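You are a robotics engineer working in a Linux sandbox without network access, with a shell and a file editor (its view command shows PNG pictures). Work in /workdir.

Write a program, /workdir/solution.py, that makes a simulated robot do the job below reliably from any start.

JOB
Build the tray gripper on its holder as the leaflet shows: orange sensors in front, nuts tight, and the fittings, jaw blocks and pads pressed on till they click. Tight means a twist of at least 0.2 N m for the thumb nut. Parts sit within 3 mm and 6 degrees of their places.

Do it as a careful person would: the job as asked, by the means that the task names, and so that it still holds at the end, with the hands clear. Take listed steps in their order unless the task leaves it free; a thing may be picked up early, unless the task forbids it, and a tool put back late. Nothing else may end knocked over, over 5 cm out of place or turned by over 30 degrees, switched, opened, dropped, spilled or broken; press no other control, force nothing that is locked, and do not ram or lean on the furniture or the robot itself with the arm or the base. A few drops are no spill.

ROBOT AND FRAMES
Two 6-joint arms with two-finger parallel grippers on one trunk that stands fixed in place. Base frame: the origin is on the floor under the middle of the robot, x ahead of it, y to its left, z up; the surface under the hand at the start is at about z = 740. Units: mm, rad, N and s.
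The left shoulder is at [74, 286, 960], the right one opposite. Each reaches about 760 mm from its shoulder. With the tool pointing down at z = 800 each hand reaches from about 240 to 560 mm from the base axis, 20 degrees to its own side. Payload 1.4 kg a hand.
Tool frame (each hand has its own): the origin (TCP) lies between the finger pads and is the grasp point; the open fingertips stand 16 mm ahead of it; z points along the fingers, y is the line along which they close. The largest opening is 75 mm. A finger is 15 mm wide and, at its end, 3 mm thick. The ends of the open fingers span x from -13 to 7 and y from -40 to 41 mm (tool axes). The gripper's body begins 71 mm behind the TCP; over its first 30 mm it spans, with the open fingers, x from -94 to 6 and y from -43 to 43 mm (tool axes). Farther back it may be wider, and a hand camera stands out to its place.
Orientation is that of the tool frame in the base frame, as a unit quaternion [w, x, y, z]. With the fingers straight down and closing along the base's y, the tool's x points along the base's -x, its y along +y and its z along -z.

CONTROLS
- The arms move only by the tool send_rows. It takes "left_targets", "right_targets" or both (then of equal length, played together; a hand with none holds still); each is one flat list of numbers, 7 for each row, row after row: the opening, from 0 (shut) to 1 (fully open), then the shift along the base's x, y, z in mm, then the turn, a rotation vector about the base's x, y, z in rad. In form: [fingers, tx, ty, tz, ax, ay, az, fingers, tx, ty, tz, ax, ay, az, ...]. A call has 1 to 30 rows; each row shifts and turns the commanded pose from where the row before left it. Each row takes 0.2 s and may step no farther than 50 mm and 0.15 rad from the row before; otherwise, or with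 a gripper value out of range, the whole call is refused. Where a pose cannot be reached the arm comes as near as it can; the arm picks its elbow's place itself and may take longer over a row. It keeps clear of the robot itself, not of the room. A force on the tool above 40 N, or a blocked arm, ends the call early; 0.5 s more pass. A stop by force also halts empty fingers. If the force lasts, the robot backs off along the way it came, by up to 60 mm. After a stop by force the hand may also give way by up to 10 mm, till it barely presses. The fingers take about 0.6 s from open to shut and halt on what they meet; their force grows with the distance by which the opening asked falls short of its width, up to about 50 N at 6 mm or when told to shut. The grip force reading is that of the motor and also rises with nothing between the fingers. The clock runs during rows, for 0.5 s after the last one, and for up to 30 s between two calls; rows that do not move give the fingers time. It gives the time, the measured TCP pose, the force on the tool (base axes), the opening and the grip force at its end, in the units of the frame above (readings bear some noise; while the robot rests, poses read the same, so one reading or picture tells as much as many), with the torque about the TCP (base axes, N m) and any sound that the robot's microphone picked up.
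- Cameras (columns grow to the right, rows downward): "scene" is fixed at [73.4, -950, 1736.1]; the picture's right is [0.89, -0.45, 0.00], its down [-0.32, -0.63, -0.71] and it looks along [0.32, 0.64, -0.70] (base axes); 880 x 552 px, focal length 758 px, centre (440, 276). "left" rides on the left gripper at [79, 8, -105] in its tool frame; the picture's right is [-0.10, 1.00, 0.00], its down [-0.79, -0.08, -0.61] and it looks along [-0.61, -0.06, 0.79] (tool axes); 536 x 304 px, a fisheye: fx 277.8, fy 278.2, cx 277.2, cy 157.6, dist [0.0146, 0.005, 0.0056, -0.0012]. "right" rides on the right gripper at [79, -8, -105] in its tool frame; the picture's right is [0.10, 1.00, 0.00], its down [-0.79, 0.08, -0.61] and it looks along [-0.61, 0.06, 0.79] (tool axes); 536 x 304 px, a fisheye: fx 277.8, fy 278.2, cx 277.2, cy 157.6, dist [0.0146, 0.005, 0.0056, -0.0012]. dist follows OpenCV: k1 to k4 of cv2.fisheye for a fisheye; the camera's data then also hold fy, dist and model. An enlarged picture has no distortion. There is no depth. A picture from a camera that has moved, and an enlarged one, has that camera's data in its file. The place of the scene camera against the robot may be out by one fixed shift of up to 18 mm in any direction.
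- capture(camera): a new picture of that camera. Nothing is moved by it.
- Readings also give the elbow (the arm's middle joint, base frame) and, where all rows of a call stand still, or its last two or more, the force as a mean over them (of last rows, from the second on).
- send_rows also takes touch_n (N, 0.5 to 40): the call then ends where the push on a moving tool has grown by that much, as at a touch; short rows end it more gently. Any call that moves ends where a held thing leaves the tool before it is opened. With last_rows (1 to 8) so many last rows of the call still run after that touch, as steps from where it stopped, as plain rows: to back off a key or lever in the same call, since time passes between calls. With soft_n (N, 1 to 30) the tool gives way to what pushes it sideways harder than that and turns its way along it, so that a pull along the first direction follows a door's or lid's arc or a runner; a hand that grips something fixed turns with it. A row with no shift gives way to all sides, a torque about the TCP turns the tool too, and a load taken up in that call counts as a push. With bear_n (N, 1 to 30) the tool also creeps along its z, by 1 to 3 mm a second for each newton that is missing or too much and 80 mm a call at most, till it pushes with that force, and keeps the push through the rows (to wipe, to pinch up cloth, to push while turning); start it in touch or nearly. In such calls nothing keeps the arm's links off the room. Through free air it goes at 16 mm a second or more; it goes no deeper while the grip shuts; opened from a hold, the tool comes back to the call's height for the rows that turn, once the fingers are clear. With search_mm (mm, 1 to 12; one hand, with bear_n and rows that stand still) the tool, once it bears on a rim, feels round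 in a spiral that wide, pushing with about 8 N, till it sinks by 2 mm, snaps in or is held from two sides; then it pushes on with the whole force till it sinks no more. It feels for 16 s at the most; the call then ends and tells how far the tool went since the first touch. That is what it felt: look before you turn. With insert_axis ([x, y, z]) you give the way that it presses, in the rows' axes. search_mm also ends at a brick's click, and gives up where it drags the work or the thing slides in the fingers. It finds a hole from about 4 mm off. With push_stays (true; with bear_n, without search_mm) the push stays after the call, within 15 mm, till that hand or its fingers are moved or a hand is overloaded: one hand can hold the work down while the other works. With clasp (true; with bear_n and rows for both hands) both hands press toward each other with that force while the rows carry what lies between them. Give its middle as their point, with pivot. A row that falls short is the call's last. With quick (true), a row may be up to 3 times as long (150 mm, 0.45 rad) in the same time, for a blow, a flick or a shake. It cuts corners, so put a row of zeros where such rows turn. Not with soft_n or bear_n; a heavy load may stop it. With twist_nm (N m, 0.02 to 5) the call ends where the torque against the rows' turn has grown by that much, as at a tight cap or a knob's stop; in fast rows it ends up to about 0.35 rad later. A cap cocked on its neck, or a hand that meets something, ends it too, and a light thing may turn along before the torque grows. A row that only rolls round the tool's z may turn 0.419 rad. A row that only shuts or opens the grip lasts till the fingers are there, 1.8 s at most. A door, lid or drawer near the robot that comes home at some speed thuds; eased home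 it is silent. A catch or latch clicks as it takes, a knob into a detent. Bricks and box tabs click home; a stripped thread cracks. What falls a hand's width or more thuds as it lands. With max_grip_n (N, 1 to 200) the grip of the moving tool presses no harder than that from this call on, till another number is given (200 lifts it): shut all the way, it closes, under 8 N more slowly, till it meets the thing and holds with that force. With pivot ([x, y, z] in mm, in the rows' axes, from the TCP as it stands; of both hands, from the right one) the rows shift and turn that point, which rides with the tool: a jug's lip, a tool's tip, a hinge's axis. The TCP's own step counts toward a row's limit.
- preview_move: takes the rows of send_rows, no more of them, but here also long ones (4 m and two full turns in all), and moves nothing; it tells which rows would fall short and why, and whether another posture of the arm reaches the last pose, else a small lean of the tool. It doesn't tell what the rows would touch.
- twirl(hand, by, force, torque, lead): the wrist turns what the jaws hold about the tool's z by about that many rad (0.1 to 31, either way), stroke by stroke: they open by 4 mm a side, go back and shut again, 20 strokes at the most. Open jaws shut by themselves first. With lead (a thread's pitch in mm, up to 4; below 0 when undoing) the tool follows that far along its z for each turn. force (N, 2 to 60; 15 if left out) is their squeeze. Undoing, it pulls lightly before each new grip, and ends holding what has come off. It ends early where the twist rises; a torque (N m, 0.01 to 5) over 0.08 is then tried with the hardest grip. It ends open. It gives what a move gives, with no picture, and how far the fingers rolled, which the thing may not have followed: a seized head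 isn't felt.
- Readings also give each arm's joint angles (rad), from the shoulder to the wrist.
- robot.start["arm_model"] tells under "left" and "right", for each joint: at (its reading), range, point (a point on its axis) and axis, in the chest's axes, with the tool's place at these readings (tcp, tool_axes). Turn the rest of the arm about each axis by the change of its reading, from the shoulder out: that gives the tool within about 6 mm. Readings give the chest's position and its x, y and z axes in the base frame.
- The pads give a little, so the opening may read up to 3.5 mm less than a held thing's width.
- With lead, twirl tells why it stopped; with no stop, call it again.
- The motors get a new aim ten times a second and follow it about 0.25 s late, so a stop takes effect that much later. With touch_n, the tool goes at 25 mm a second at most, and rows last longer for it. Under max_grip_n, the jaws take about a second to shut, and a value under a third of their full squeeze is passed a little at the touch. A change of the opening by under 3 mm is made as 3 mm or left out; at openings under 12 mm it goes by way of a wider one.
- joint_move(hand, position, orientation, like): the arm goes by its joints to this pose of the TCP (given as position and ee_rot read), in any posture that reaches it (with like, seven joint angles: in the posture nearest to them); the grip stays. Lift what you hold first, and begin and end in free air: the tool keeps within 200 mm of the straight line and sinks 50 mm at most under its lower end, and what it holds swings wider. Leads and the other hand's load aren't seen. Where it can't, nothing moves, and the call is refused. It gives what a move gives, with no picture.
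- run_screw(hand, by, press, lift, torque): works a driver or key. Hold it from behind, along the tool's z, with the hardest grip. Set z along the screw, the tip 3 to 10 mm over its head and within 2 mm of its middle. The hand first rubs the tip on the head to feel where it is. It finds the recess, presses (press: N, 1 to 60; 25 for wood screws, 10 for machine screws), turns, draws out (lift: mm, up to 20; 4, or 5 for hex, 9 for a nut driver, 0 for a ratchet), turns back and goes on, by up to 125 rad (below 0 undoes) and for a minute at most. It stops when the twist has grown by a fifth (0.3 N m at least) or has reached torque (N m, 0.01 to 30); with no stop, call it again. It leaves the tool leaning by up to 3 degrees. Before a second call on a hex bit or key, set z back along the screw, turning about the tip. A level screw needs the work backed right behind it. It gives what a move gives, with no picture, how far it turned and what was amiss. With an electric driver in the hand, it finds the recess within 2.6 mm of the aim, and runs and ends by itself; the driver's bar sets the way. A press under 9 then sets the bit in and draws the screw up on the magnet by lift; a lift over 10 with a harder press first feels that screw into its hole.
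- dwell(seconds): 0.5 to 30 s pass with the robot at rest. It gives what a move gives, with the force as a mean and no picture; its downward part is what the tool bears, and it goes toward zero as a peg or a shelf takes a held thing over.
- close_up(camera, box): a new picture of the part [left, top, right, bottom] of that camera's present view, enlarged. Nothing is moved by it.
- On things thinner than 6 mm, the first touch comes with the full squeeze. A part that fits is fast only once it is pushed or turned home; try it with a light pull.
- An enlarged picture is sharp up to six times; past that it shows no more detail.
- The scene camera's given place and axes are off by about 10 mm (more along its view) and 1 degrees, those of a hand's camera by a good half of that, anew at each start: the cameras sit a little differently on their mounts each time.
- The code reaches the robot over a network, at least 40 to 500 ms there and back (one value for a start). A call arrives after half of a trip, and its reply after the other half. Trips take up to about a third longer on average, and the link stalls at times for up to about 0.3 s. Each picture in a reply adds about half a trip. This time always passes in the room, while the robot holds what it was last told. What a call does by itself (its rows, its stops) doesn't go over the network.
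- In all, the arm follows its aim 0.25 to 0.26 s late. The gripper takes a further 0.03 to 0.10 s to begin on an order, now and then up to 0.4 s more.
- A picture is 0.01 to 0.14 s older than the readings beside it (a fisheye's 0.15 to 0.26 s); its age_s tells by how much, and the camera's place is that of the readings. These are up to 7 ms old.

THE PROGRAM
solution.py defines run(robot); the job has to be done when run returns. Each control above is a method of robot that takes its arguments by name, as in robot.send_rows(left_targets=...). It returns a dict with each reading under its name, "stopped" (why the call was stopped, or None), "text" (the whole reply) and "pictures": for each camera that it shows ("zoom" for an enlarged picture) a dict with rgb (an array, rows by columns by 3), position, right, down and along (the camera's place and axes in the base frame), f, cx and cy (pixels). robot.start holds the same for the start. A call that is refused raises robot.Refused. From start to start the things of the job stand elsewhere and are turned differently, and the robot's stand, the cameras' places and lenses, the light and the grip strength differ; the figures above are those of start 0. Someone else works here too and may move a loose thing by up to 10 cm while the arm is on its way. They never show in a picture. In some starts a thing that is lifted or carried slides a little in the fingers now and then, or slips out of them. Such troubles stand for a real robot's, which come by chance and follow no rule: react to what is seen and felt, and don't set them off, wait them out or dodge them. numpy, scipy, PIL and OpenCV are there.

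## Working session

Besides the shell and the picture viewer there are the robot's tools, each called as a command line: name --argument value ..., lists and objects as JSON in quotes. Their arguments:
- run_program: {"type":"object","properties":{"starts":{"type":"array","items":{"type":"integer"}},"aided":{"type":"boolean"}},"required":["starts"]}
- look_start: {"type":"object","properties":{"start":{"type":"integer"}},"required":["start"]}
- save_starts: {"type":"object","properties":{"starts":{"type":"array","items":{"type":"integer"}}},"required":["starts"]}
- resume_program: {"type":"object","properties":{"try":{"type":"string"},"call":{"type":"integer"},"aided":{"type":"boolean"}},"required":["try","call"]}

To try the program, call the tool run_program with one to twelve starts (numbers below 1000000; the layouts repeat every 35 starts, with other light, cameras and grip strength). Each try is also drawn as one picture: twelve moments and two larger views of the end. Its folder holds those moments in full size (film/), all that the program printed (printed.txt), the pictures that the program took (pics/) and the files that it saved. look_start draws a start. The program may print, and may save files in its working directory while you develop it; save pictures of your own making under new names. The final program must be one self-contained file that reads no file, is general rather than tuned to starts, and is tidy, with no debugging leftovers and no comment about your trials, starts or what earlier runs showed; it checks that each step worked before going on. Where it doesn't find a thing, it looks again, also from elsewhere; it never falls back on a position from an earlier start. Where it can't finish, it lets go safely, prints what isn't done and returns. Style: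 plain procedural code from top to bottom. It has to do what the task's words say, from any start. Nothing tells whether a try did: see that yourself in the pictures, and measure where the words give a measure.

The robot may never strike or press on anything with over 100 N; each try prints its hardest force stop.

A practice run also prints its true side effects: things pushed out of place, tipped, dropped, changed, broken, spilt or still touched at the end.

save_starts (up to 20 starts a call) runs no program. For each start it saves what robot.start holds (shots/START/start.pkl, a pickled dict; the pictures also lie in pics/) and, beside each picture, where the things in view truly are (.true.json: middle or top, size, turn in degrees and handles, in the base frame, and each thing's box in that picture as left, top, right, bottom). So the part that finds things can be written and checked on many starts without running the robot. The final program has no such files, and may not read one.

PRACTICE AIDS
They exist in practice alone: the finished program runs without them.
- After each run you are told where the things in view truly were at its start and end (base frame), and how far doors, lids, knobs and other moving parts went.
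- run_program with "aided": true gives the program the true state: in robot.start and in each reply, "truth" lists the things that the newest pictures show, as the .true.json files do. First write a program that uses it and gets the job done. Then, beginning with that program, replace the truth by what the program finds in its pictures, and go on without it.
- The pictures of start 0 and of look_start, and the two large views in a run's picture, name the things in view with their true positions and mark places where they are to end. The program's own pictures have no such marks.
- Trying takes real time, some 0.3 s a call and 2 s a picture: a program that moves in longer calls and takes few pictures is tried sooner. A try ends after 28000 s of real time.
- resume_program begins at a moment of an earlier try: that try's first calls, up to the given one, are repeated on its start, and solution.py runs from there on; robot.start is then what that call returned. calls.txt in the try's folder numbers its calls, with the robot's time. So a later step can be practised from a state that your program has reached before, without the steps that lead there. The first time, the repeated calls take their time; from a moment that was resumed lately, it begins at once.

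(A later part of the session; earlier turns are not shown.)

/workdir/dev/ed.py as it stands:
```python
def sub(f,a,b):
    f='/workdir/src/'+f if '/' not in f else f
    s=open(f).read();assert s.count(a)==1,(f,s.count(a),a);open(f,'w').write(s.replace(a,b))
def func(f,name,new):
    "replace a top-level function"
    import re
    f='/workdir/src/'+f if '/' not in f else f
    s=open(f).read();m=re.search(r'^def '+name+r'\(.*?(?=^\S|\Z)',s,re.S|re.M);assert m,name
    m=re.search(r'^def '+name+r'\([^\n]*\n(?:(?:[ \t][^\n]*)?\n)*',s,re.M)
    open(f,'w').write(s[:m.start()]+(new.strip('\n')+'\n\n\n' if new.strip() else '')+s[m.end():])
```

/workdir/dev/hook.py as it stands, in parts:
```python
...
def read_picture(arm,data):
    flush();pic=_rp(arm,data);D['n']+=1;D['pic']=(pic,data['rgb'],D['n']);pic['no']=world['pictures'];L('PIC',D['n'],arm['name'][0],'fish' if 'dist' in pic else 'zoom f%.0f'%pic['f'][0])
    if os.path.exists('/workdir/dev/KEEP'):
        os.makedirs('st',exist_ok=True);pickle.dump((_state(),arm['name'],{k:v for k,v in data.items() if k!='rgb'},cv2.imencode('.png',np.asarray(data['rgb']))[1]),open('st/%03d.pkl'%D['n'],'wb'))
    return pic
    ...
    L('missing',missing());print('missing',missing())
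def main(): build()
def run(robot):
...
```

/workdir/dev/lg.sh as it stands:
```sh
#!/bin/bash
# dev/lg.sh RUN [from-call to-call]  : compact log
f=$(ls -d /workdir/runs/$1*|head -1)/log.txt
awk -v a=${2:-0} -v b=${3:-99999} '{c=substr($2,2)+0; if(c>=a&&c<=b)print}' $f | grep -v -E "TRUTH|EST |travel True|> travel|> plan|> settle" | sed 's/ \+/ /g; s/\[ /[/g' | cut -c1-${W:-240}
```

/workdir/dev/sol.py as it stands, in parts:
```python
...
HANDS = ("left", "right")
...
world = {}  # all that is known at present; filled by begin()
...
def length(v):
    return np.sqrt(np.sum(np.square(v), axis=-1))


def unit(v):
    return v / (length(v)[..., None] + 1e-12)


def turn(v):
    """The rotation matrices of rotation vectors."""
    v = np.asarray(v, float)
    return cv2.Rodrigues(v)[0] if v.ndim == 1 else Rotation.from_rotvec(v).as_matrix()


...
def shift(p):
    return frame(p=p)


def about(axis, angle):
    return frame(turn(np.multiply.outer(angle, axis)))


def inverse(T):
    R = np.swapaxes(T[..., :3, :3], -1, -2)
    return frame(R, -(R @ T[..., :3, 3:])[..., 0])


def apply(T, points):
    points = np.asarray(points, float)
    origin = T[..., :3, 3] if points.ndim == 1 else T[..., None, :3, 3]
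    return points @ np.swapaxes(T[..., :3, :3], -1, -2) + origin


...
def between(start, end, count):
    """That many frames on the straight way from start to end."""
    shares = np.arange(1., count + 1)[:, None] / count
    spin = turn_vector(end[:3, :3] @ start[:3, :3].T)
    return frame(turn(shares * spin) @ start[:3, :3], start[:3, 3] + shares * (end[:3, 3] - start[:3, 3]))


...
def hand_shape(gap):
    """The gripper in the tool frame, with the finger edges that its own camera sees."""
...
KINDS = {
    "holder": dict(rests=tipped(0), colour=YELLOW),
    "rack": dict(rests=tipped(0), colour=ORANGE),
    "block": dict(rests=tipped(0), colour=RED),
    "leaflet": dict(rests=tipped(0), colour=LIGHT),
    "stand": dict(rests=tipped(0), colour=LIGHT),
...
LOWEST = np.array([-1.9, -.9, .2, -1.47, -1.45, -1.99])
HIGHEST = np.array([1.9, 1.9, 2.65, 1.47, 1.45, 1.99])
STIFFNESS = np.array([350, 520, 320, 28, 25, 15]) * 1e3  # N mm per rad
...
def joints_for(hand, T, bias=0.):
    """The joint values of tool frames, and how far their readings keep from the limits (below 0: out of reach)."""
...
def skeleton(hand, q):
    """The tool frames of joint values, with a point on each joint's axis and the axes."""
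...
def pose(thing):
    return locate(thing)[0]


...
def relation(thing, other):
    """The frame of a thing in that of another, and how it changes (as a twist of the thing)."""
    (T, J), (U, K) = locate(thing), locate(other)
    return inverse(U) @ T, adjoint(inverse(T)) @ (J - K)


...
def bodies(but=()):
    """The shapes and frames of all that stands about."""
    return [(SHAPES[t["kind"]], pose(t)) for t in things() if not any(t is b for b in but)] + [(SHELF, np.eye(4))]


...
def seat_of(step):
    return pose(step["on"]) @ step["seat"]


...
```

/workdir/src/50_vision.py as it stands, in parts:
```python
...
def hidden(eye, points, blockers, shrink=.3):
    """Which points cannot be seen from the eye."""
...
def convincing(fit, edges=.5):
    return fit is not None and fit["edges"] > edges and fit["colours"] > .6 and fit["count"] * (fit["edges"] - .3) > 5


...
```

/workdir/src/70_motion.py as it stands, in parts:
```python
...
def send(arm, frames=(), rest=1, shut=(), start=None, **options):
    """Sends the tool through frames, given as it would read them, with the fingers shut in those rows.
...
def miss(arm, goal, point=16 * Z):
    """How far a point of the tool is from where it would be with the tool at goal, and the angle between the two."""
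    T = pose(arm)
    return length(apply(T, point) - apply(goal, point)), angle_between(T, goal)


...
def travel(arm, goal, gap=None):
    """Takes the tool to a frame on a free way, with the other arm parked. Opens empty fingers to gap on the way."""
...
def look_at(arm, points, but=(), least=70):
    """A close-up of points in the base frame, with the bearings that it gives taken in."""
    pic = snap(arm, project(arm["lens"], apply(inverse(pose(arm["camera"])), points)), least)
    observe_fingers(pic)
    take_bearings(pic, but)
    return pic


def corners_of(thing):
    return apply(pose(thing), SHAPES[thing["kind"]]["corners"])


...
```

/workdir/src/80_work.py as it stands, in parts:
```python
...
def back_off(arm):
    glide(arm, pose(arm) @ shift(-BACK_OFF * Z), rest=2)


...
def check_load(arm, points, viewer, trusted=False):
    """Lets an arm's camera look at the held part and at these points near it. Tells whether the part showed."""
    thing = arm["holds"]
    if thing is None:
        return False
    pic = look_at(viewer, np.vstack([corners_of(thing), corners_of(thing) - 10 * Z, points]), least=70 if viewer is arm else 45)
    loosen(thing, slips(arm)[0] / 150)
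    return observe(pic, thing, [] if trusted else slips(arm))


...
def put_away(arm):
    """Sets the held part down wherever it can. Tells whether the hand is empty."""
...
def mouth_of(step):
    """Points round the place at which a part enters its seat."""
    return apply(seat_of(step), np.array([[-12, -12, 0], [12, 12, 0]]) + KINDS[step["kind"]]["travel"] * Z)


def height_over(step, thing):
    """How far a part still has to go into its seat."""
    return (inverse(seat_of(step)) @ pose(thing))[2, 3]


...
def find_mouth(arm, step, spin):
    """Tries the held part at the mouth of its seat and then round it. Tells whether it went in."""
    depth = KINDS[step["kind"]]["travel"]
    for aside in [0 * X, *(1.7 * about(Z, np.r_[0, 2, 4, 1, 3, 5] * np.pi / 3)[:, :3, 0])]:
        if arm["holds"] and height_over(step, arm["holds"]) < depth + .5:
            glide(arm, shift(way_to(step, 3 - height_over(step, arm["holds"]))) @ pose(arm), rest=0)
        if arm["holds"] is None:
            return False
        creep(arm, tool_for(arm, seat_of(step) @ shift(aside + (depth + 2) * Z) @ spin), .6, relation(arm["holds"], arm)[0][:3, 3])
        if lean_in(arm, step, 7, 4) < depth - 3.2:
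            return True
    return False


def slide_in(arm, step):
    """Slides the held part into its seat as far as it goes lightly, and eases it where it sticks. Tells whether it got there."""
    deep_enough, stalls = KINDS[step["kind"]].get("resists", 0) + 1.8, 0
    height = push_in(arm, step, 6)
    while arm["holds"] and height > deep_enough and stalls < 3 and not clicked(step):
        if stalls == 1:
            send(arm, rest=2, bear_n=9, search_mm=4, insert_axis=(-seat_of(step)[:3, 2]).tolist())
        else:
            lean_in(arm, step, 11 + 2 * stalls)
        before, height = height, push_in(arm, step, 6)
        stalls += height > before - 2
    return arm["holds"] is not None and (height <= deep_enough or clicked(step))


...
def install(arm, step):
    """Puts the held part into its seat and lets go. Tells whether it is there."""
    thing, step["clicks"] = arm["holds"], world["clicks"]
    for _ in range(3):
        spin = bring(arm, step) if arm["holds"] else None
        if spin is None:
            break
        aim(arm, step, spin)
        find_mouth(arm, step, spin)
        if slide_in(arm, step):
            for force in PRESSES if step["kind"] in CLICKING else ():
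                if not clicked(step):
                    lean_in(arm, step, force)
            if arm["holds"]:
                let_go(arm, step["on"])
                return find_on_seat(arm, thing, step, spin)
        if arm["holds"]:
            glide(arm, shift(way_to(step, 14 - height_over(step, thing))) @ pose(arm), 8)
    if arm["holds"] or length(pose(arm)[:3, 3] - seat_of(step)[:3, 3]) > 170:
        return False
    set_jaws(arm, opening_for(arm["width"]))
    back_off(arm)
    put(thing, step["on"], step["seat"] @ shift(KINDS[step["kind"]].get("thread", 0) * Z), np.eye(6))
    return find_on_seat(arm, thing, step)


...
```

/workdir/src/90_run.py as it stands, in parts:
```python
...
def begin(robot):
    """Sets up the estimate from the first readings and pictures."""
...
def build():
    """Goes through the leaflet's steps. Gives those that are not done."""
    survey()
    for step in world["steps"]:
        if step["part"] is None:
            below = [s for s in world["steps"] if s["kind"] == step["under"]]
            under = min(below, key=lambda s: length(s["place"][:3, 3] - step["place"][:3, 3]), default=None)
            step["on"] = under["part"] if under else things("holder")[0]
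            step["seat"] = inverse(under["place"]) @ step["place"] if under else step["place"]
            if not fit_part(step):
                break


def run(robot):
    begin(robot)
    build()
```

```bash
cd /workdir; for r in "100 108" "216 240" "750 758"; do W=200 dev/lg.sh 019_start3 $r | grep -E "send_|settle|forget|PIC|next_leg" | cut -c7-175 | sed 's/F \[.*gap/gap/'; echo; done
```

```text
 c100 send_ l n2 o62 [-0.5 1.1 -0.2] -> t126.8 [344.4, 408.4, 754.0] gap 62.1 0.1 
 c101 send_ l n1 o0 [0. 0. 0.] -> t128.2 [344.9, 408.8, 754.0] gap 51.3 59.0 
 c102 send_ l n3 o0 [0.3 0.1 29.8] -> t129.8 [345.0, 408.6, 783.6] gap 0.0 29.5 row 3: the held thing left the tool [reset] 
 c102 > forget adapter
 c102 < forget None 
 c103 send_ l n11 o75 [-41. 35.5 74. ] -> t132.8 [304.2, 444.4, 857.3] gap 75.0 0.0 
 c104 PIC 41 l fish
 c105 PIC 42 l zoom f977
 c105 < settle None [346. 407.6 740.1] yaw-3.3 tilt0.2 mid [346. 407.6 745.1] n149 e0.91 c0.88 sc0.25
 c105 > next_leg adapter arr
 c105 < next_leg tuple [346. 408. 745.] cost4.5 left w52 sl0 sk0 t0s0>t0s0 final
 c106 send_ l n10 o62 [37.7 -35.7 -59.4] -> t136.7 [341.8, 407.8, 798.6] gap 62.1 0.1 
 c107 PIC 43 l zoom f712
 c108 send_ l n6 o62 [-0.3 -0.6 -41.3] -> t138.9 [340.6, 407.8, 757.6] gap 62.1 0.0 

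 c216 send_ l n3 o0 [0.2 -0.2 29.8] -> t330.6 [256.4, 158.2, 789.9] gap 24.0 59.1 
 c217 PIC 71 l zoom f1001
 c218 send_ l n8 o0 [175.5 -64.2 92.1] -> t332.4 [389.8, 105.4, 856.1] gap 0.0 45.5 row 5: the held thing left the tool [reset]
 c218 > forget nut
 c218 < forget None 
 c219 send_ l n1 o35 [0. 0. 0.] -> t333.4 [390.0, 105.2, 856.6] gap 35.1 0.0 
 c220 send_ l n5 o35 [-1.4 6.1 41.4] -> t335.0 [387.4, 112.1, 896.6] gap 35.1 0.2 
 c221 PIC 72 l zoom f963
 c222 PIC 73 r zoom f1060
 c223 send_ l n22 o75 [-17.5 25.7 4.8] -> t341.3 [370.5, 136.1, 901.3] gap 75.0 0.1 
 c224 PIC 74 l zoom f1334
 c225 send_ l n30 o75 [91. -148.7 38.7] -> t348.6 [462.5, -12.5, 941.6] gap 75.0 0.1 
 c226 PIC 75 l zoom f726
 c227 send_ l n20 o75 [-172.6 409.8 68.3] -> t353.8 [290.2, 398.7, 1008.9] gap 75.0 0.1 
 c228 send_ r n19 o75 [46.4 412.3 -91.7] -> t358.2 [341.6, 15.5, 916.3] gap 75.0 0.0 
 c229 PIC 76 r zoom f997
 c229 > forget nut
 c229 < forget None 
 c230 send_ r n26 o75 [-19.8 149.2 -58.6] -> t364.8 [324.0, 165.9, 859.2] gap 75.0 0.2 
 c231 PIC 77 r fish
 c232 PIC 78 r zoom f957
 c233 send_ r n27 o75 [206.4 -186.4 44.6] -> t372.1 [530.6, -20.1, 904.1] gap 75.0 0.0 
 c234 PIC 79 r fish
 c235 send_ r n9 o75 [-158.1 179.3 10.9] -> t375.3 [371.4, 159.0, 912.0] gap 75.0 0.1 
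 c236 PIC 80 r fish
 c237 PIC 81 r zoom f773
 c237 < settle None [363.4 100.3 740. ] yaw-24.7 tilt0.0 mid [363.4 100.3 747.5] n62 e0.68 c1.00 sc0.32
 c237 > next_leg nut arr
 c237 < next_leg tuple [363. 100. 748.] cost3.6 right w25.1 sl0 sk0 t27s0>t27s0 final
 c238 send_ r n23 o35 [-38.6 -44.7 -104.5] -> t382.0 [334.0, 114.0, 809.0] gap 35.1 0.0 
 c239 PIC 82 r zoom f980
 c240 send_ r n5 o35 [17.5 1. -34.6] -> t384.0 [349.9, 116.1, 775.3] gap 35.1 0.0 

 c750 send_ r n3 o0 [-0.2 0. 30. ] -> t1128.0 [618.1, -329.7, 793.9] gap 15.0 58.8 
 c751 PIC 198 r zoom f848
 c752 send_ r n27 o0 [-331.4 411.7 1.5] -> t1134.4 [284.9, 82.1, 797.2] gap 0.0 44.4 row 27: the held thing left the tool [res
 c752 > forget pad
 c752 < forget None 
 c753 send_ r n9 o75 [3.1 -46.5 73.2] -> t1137.1 [287.7, 35.8, 869.1] gap 75.0 0.1 
 c754 PIC 199 r fish
 c755 PIC 200 r zoom f457
 c756 PIC 201 r zoom f914
 c756 < settle None [281.4 64.1 740. ] yaw-107.0 tilt0.2 mid [281.4 64.1 749.3] n70 e0.97 c1.00 sc0.25
 c756 > next_leg pad arr
 c756 < next_leg tuple [281. 64. 749.] cost2.1 left w16.0 sl0 sk0 t18s0>t18s1 final
 c757 send_ r n16 o75 [10.4 -434.2 138.7] -> t1143.1 [296.8, -398.7, 1009.9] gap 75.0 0.1 
 c758 send_ l n17 o26 [-3.3 -314.2 -205.8] -> t1147.1 [287.3, 85.2, 802.8] gap 24.6 0.1 
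```

View /workdir/tmp/leaf.png

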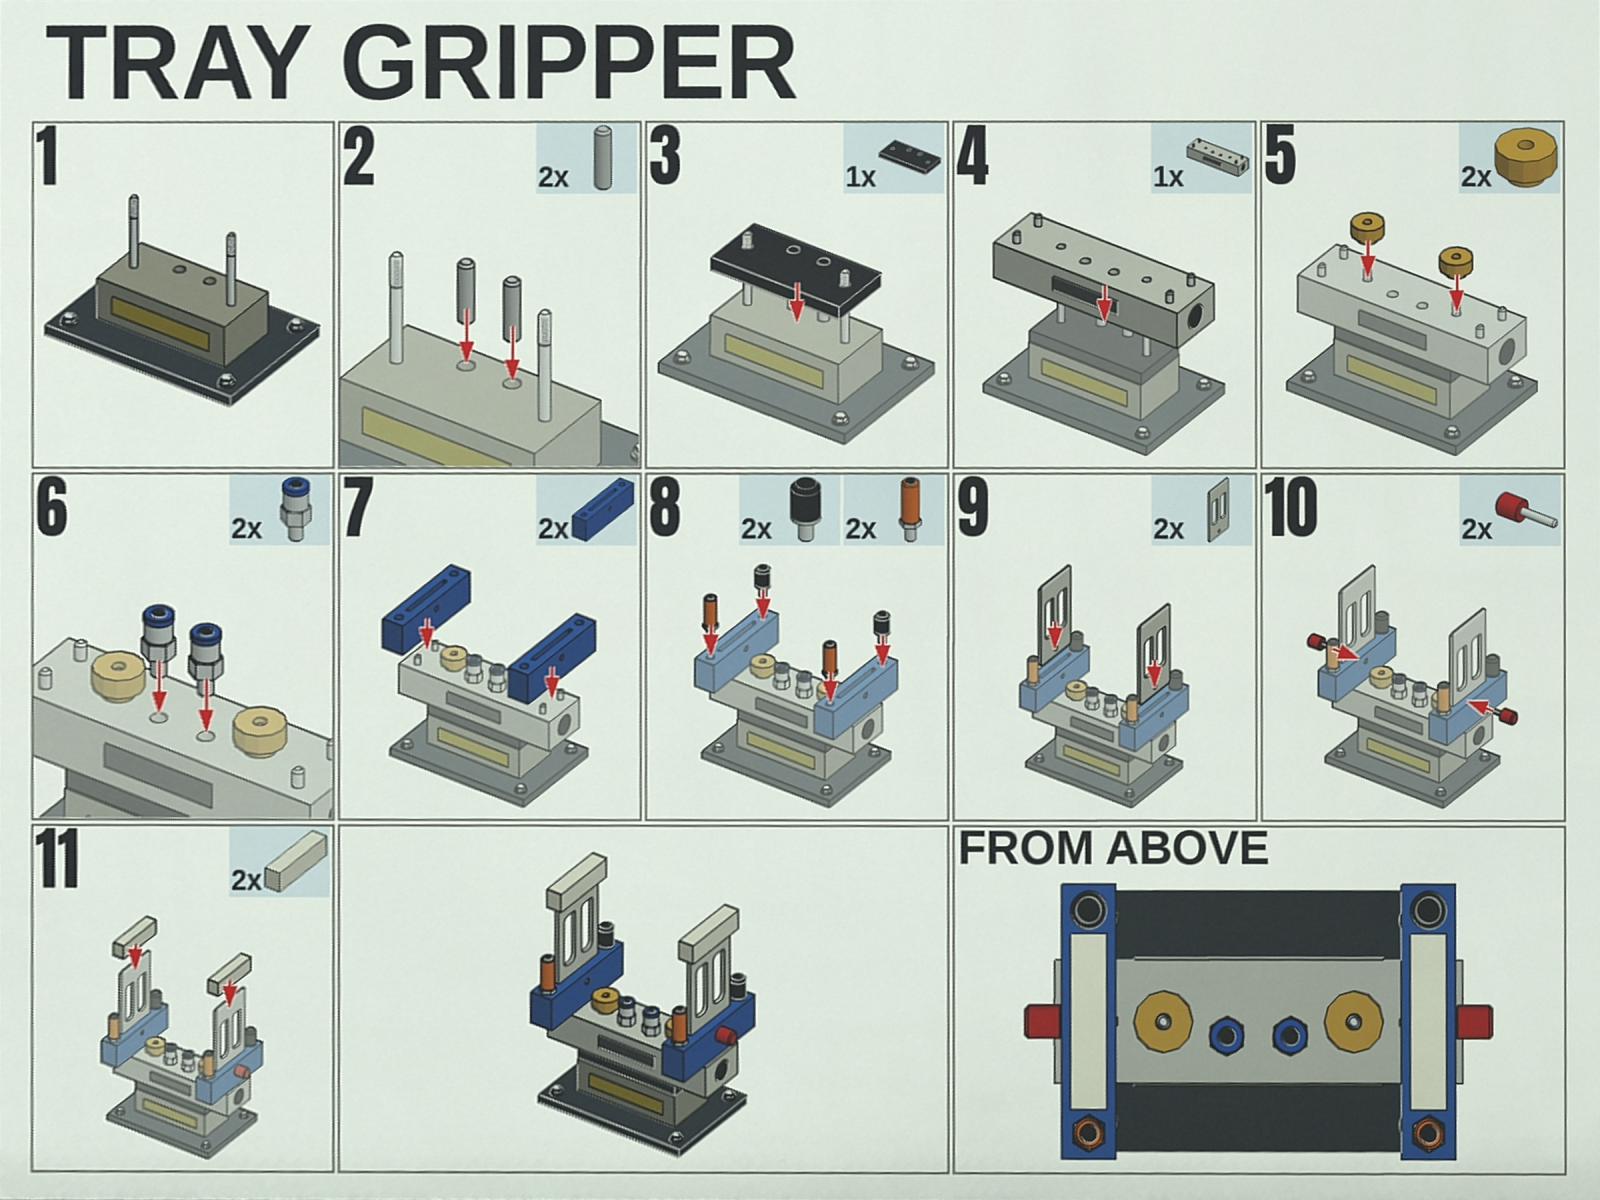

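```bash
cd /workdir; cat > /tmp/e4.py <<'E'
import sys;sys.path.insert(0,'/workdir/dev')
from ed import *
func('70_motion.py','lean','''
def lean(arm, force, point, ahead=0., wiggle=0.):
    """Goes a few mm ahead, presses with a point of the tool, wiggles sideways by so many mm, and eases off again.
    Each joint's aim is set off by just what it gives under that force, so nothing is twisted or pushed aside."""
    hand, as_read = arm["name"], arm["read"] @ inverse(pose(arm))
    force = as_read[:3, :3] @ force
    there = shift(ahead * unit(force)) @ arm["read"]
    q = joints_for(hand, there)[0]
    _, points, axes = skeleton(hand, q)
    give = np.cross(axes, apply(as_read, point) - points) @ force / STIFFNESS
    give = np.clip(q + give, np.minimum(q, LOWEST), np.maximum(q, HIGHEST)) - q
    count = int(max(length(force) / 6 + 1, np.abs(give).sum() / .1)) + 1
    aims = [*between(arm["read"], there, 2)] if ahead else []
    aims += [*skeleton(hand, q + np.outer(np.arange(1, count + 1) / count, give))[0]]
    if wiggle:
        circle = turn(np.outer(np.arange(9) * 2 * np.pi / 5, unit(force))) @ unit(np.cross(force, X))
        aims += [*(shift(wiggle * np.r_[.5, .7, .8, .9, 1, 1, 1, 1, 0][:, None] * circle) @ aims[-1])]
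    if not send(arm, aims, start=arm["read"])["stopped"]:
        send(arm, between(aims[-1], arm["read"], count), 0, start=aims[-1])
''')
func('80_work.py','lean_in','''
def lean_in(arm, step, force, ahead=0., wiggle=0.):
    """Presses the held part along its seat's axis. Gives how far it still has to go."""
    if arm["holds"]:
        lean(arm, -force * seat_of(step)[:3, 2], pose(arm["holds"])[:3, 3], ahead, wiggle)
    return height_over(step, arm["holds"]) if arm["holds"] else np.inf
''')
sub('80_work.py','[0 * X, *(1.7 * about(Z, np.r_[0, 2, 4, 1, 3, 5] * np.pi / 3)[:, :3, 0])]','[0 * X, 0 * X, *(1.7 * about(Z, np.r_[0, 2, 4, 1, 3, 5] * np.pi / 3)[:, :3, 0])]')
sub('80_work.py','lean_in(arm, step, 7, 4) < depth - 3.2','lean_in(arm, step, 6, 4, 4) < depth - 3.2')
sub('80_work.py','search_mm=4','search_mm=8')
sub('80_work.py','lean_in(arm, step, 11 + 2 * stalls)','lean_in(arm, step, 10 + 2 * stalls, wiggle=3)')
sub('50_vision.py','''fit["edges"] > edges and fit["colours"] > .6 and fit["count"] * (fit["edges"] - .3) > 5''','''(fit["edges"] > edges and fit["count"] * (fit["edges"] - .3) > 5
                                and fit["colours"] > (.35 if fit["count"] * (fit["edges"] - .75) > 4 else .6))''')
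sub('80_work.py','''    thing = arm["holds"]
    if thing is None:
        return False
    pic = look_at(viewer,''','''    thing, eye = arm["holds"], pose(viewer["camera"])[:3, 3]
    if thing is None or viewer is not arm and hidden(eye, corners_of(thing), bodies([thing]) + [(hand_shape(arm["gap"]), pose(arm))]).mean() > .8:
        return False
    pic = look_at(viewer,''')
sub('80_work.py','''    if arm["holds"] or length(pose(arm)[:3, 3] - seat_of(step)[:3, 3]) > 170:
        return False
''','''    if arm["holds"] or miss(arm, seat_of(step) @ shift(KINDS[step["kind"]]["travel"] * Z) @ inverse(grip), grip[:3, 3])[0] > 40:
        return False
''')
sub('80_work.py','''    thing, step["clicks"] = arm["holds"], world["clicks"]
''','''    thing, grip, step["clicks"] = arm["holds"], relation(arm["holds"], arm)[0], world["clicks"]
''')
sub('80_work.py','miss(arm, seat_of(step) @ shift(KINDS[step["kind"]]["travel"] * Z) @ inverse(grip), grip[:3, 3])[0] > 40','length(apply(pose(arm), tip) - mouth_of(step).mean(0)) > 20 + KINDS[step["kind"]]["travel"]')
sub('80_work.py','thing, grip, step["clicks"] = arm["holds"], relation(arm["holds"], arm)[0], world["clicks"]','thing, tip, step["clicks"] = arm["holds"], relation(arm["holds"], arm)[0][:3, 3], world["clicks"]')
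sub('90_run.py','''def run(robot):
    begin(robot)
    build()''','''def finish():
    """Puts down whatever is still held, takes the hands clear and says what is not done."""
    for arm in (world[hand] for hand in HANDS):
        if arm["holds"]:
            put_away(arm)
        if not arm["parked"] and not travel(arm, None):
            back_off(arm)
    undone = [step["kind"] for step in world["steps"] if step["part"] is None]
    print("Not in place: " + ", ".join(undone) if undone else "The tray gripper is built.")


def run(robot):
    begin(robot)
    build()
    finish()''')
sub('90_run.py','''Goes through the leaflet's steps. Gives those that are not done.''','''Goes through the leaflet's steps for as long as they succeed.''')
sub('/workdir/dev/hook.py','def main(): build()','def main(): build();finish()')
E
python3 /tmp/e4.py; python3 build.py dev/hook.py
```

```text
2204 lines
```

run_program --starts '[4,5,6,9]' --aided true

```text
start 4: the program ran to its end; ended at 1010 s after 586 calls; force stops 0; side effects: grip buffer is still touched; picture: runs/020_start4/film.png
truly, at the start (base frame, mm): adapter plate middle [481.0, 344.0, 745.0], turned -93.0 degrees; gripper head middle [320.0, 190.0, 760.0], turned -98.0 degrees; dowel pin middle [271.0, -46.0, 755.0], turned 162.0 degrees; finger plate middle [490.0, -243.0, 799.0], turned -90.0 degrees; lock pin middle [435.0, -374.0, 764.0], turned 90.0 degrees; tray sensor middle [301.0, -354.0, 768.0], turned -90.0 degrees; rubber buffer middle [409.0, -164.0, 757.0], turned -11.0 degrees; dowel pin middle [527.0, -82.0, 755.0], turned 66.0 degrees; finger plate middle [490.0, -286.0, 799.0], turned -90.0 degrees; lock pin middle [435.0, -426.0, 764.0], turned 90.0 degrees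; tray sensor middle [349.0, -354.0, 768.0], turned -90.0 degrees; rubber buffer middle [668.0, -339.0, 756.0], turned 107.0 degrees; thumb nut middle [271.0, 50.0, 747.0], turned -15.0 degrees; air fitting middle [301.0, -306.0, 763.0], turned -90.0 degrees; jaw block middle [510.0, 86.0, 752.0], turned 14.0 degrees; finger pad middle [477.0, -322.0, 749.0], turned -89.0 degrees
truly, at the end (base frame, mm): adapter plate middle [429.0, -49.0, 785.0], turned -90.0 degrees; gripper head middle [430.0, -50.0, 810.0], turned -90.0 degrees; finger plate middle [490.0, -243.0, 799.0], turned -90.0 degrees; lock pin middle [435.0, -374.0, 764.0], turned 90.0 degrees; tray sensor middle [301.0, -354.0, 768.0], turned -90.0 degrees; rubber buffer middle [477.0, -125.0, 858.0], turned -20.0 degrees; finger plate middle [490.0, -286.0, 799.0], turned -90.0 degrees; lock pin middle [435.0, -426.0, 764.0], turned 90.0 degrees; tray sensor middle [349.0, -354.0, 768.0], turned -90.0 degrees; rubber buffer middle [309.0, -374.0, 995.0], turned 115.0 degrees; thumb nut middle [430.0, -92.0, 829.0], turned -40.0 degrees; air fitting middle [424.0, -36.0, 827.0], turned -48.0 degrees; jaw block middle [430.0, 25.0, 838.0], turned 91.0 degrees; finger pad middle [477.0, -322.0, 749.0], turned -89.0 degrees; thumb nut middle [430.0, -8.0, 829.0], turned -33.0 degrees; air fitting middle [424.0, -64.0, 827.0], turned -29.0 degrees
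Not in place: buffer, sensor, sensor, plate, plate, pin, pin, pad, pad
missing []
real 1474 s, clock 1010, calls 586, pics 154

start 5: the program ran to its end; ended at 325 s after 200 calls; force stops 0; side effects: grip adapter on the floor; picture: runs/020_start5/film.png
truly, at the start (base frame, mm): adapter plate middle [427.0, 452.0, 745.0], turned 31.0 degrees; gripper head middle [600.0, 238.0, 760.0], turned -173.0 degrees; dowel pin middle [395.0, -42.0, 755.0], turned 171.0 degrees; finger plate middle [590.0, -93.0, 799.0], turned -90.0 degrees; lock pin middle [535.0, -224.0, 764.0], turned 90.0 degrees; tray sensor middle [401.0, -204.0, 768.0], turned -90.0 degrees; rubber buffer middle [611.0, -262.0, 757.0], turned 70.0 degrees; dowel pin middle [503.0, -144.0, 755.0], turned -56.0 degrees; finger plate middle [590.0, -137.0, 799.0], turned -90.0 degrees; lock pin middle [535.0, -276.0, 764.0], turned 90.0 degrees; tray sensor middle [449.0, -204.0, 768.0], turned -90.0 degrees; rubber buffer middle [355.0, 103.0, 756.0], turned 32.0 degrees; thumb nut middle [358.0, 183.0, 747.0], turned 127.0 degrees; air fitting middle [401.0, -156.0, 763.0], turned -90.0 degrees; jaw block middle [595.0, 359.0, 756.0], turned -115.0 degrees; finger pad middle [705.0, -231.0, 749.0], turned -93.0 degrees
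truly, at the end (base frame, mm): gripper head middle [600.0, 238.0, 760.0], turned -173.0 degrees; dowel pin middle [545.0, 87.0, 783.0], turned 167.0 degrees; finger plate middle [590.0, -93.0, 799.0], turned -90.0 degrees; lock pin middle [535.0, -224.0, 764.0], turned 90.0 degrees; tray sensor middle [401.0, -204.0, 768.0], turned -90.0 degrees; rubber buffer middle [611.0, -262.0, 757.0], turned 70.0 degrees; dowel pin middle [545.0, 113.0, 783.0], turned 4.0 degrees; finger plate middle [590.0, -137.0, 799.0], turned -90.0 degrees; lock pin middle [535.0, -276.0, 764.0], turned 90.0 degrees; tray sensor middle [449.0, -204.0, 768.0], turned -90.0 degrees; rubber buffer middle [355.0, 103.0, 756.0], turned 32.0 degrees; thumb nut middle [358.0, 183.0, 747.0], turned 127.0 degrees; air fitting middle [401.0, -156.0, 763.0], turned -90.0 degrees; jaw block middle [595.0, 359.0, 756.0], turned -115.0 degrees; finger pad middle [705.0, -231.0, 749.0], turned -93.0 degrees; thumb nut middle [445.0, 131.0, 747.0], turned -116.0 degrees
Not in place: adapter, head, nut, nut, fitting, fitting, jaw, jaw, buffer, buffer, sensor, sensor, plate, plate, pin, pin, pad, pad
missing ['adapter']
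real 431 s, clock 325, calls 200, pics 96

start 6: the program ran to its end; ended at 378 s after 223 calls; force stops 0; side effects: none; picture: runs/020_start6/film.png
truly, at the start (base frame, mm): adapter plate middle [452.0, 284.0, 745.0], turned -86.0 degrees; gripper head middle [352.0, 430.0, 760.0], turned -82.0 degrees; dowel pin middle [306.0, -48.0, 755.0], turned -146.0 degrees; finger plate middle [540.0, -93.0, 799.0], turned -90.0 degrees; lock pin middle [485.0, -224.0, 764.0], turned 90.0 degrees; tray sensor middle [351.0, -204.0, 768.0], turned -90.0 degrees; rubber buffer middle [416.0, -28.0, 757.0], turned -76.0 degrees; dowel pin middle [450.0, -185.0, 755.0], turned -88.0 degrees; finger plate middle [540.0, -137.0, 799.0], turned -90.0 degrees; lock pin middle [485.0, -276.0, 764.0], turned 90.0 degrees; tray sensor middle [399.0, -204.0, 768.0], turned -90.0 degrees; rubber buffer middle [419.0, -362.0, 756.0], turned -155.0 degrees; thumb nut middle [325.0, 100.0, 747.0], turned -120.0 degrees; air fitting middle [351.0, -156.0, 763.0], turned -90.0 degrees; jaw block middle [587.0, 264.0, 752.0], turned 127.0 degrees; finger pad middle [564.0, -221.0, 749.0], turned -97.0 degrees
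truly, at the end (base frame, mm): adapter plate middle [480.0, 100.0, 785.0], turned -90.0 degrees; gripper head middle [480.0, 101.0, 810.0], turned -90.0 degrees; finger plate middle [540.0, -93.0, 799.0], turned -90.0 degrees; lock pin middle [485.0, -224.0, 764.0], turned 90.0 degrees; tray sensor middle [351.0, -204.0, 768.0], turned -90.0 degrees; rubber buffer middle [416.0, -28.0, 757.0], turned -76.0 degrees; finger plate middle [540.0, -137.0, 799.0], turned -90.0 degrees; lock pin middle [485.0, -276.0, 764.0], turned 90.0 degrees; tray sensor middle [399.0, -204.0, 768.0], turned -90.0 degrees; rubber buffer middle [419.0, -362.0, 756.0], turned -155.0 degrees; thumb nut middle [334.0, 66.0, 747.0], turned 158.0 degrees; air fitting middle [351.0, -156.0, 763.0], turned -90.0 degrees; jaw block middle [587.0, 264.0, 752.0], turned 127.0 degrees; finger pad middle [564.0, -221.0, 749.0], turned -97.0 degrees; thumb nut middle [480.0, 58.0, 829.0], turned -47.0 degrees; air fitting middle [399.0, -156.0, 763.0], turned -90.0 degrees
Not in place: nut, fitting, fitting, jaw, jaw, buffer, buffer, sensor, sensor, plate, plate, pin, pin, pad, pad
missing []
real 512 s, clock 378, calls 223, pics 77

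start 9: the program ran to its end; ended at 1423 s after 759 calls; force stops 0; side effects: none; picture: runs/020_start9/film.png
truly, at the start (base frame, mm): adapter plate middle [561.0, 116.0, 745.0], turned -67.0 degrees; gripper head middle [386.0, 232.0, 760.0], turned 88.0 degrees; dowel pin middle [316.0, -486.0, 755.0], turned -33.0 degrees; finger plate middle [490.0, -193.0, 799.0], turned -90.0 degrees; lock pin middle [435.0, -324.0, 764.0], turned 90.0 degrees; tray sensor middle [301.0, -304.0, 768.0], turned -90.0 degrees; rubber buffer middle [236.0, -314.0, 757.0], turned -18.0 degrees; dowel pin middle [517.0, -90.0, 755.0], turned 99.0 degrees; finger plate middle [490.0, -236.0, 799.0], turned -90.0 degrees; lock pin middle [435.0, -376.0, 764.0], turned 90.0 degrees; tray sensor middle [349.0, -304.0, 768.0], turned -90.0 degrees; rubber buffer middle [317.0, -158.0, 751.0], turned -179.0 degrees; thumb nut middle [265.0, 10.0, 747.0], turned 63.0 degrees; air fitting middle [301.0, -256.0, 763.0], turned -90.0 degrees; jaw block middle [492.0, 214.0, 756.0], turned -96.0 degrees; finger pad middle [613.0, -213.0, 749.0], turned -4.0 degrees
truly, at the end (base frame, mm): adapter plate middle [430.0, 0.0, 785.0], turned -90.0 degrees; gripper head middle [429.0, 1.0, 810.0], turned -90.0 degrees; finger plate middle [430.0, 77.0, 889.0], turned -90.0 degrees; lock pin middle [430.0, 83.0, 844.0], turned 176.0 degrees; tray sensor middle [382.0, 76.0, 865.0], turned -10.0 degrees; rubber buffer middle [476.0, -75.0, 858.0], turned -29.0 degrees; dowel pin middle [445.0, 13.0, 783.0], turned 90.0 degrees; finger plate middle [430.0, -76.0, 889.0], turned -90.0 degrees; lock pin middle [429.0, -83.0, 844.0], turned 169.0 degrees;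 tray sensor middle [382.0, -74.0, 865.0], turned -91.0 degrees; rubber buffer middle [477.0, 75.0, 858.0], turned -10.0 degrees; thumb nut middle [430.0, -42.0, 829.0], turned -50.0 degrees; air fitting middle [423.0, 15.0, 827.0], turned -44.0 degrees; jaw block middle [429.0, -74.0, 838.0], turned -90.0 degrees; finger pad middle [430.0, 79.0, 943.0], turned -90.0 degrees; thumb nut middle [430.0, 42.0, 829.0], turned 39.0 degrees
The tray gripper is built.
missing []
real 2206 s, clock 1423, calls 759, pics 180
```

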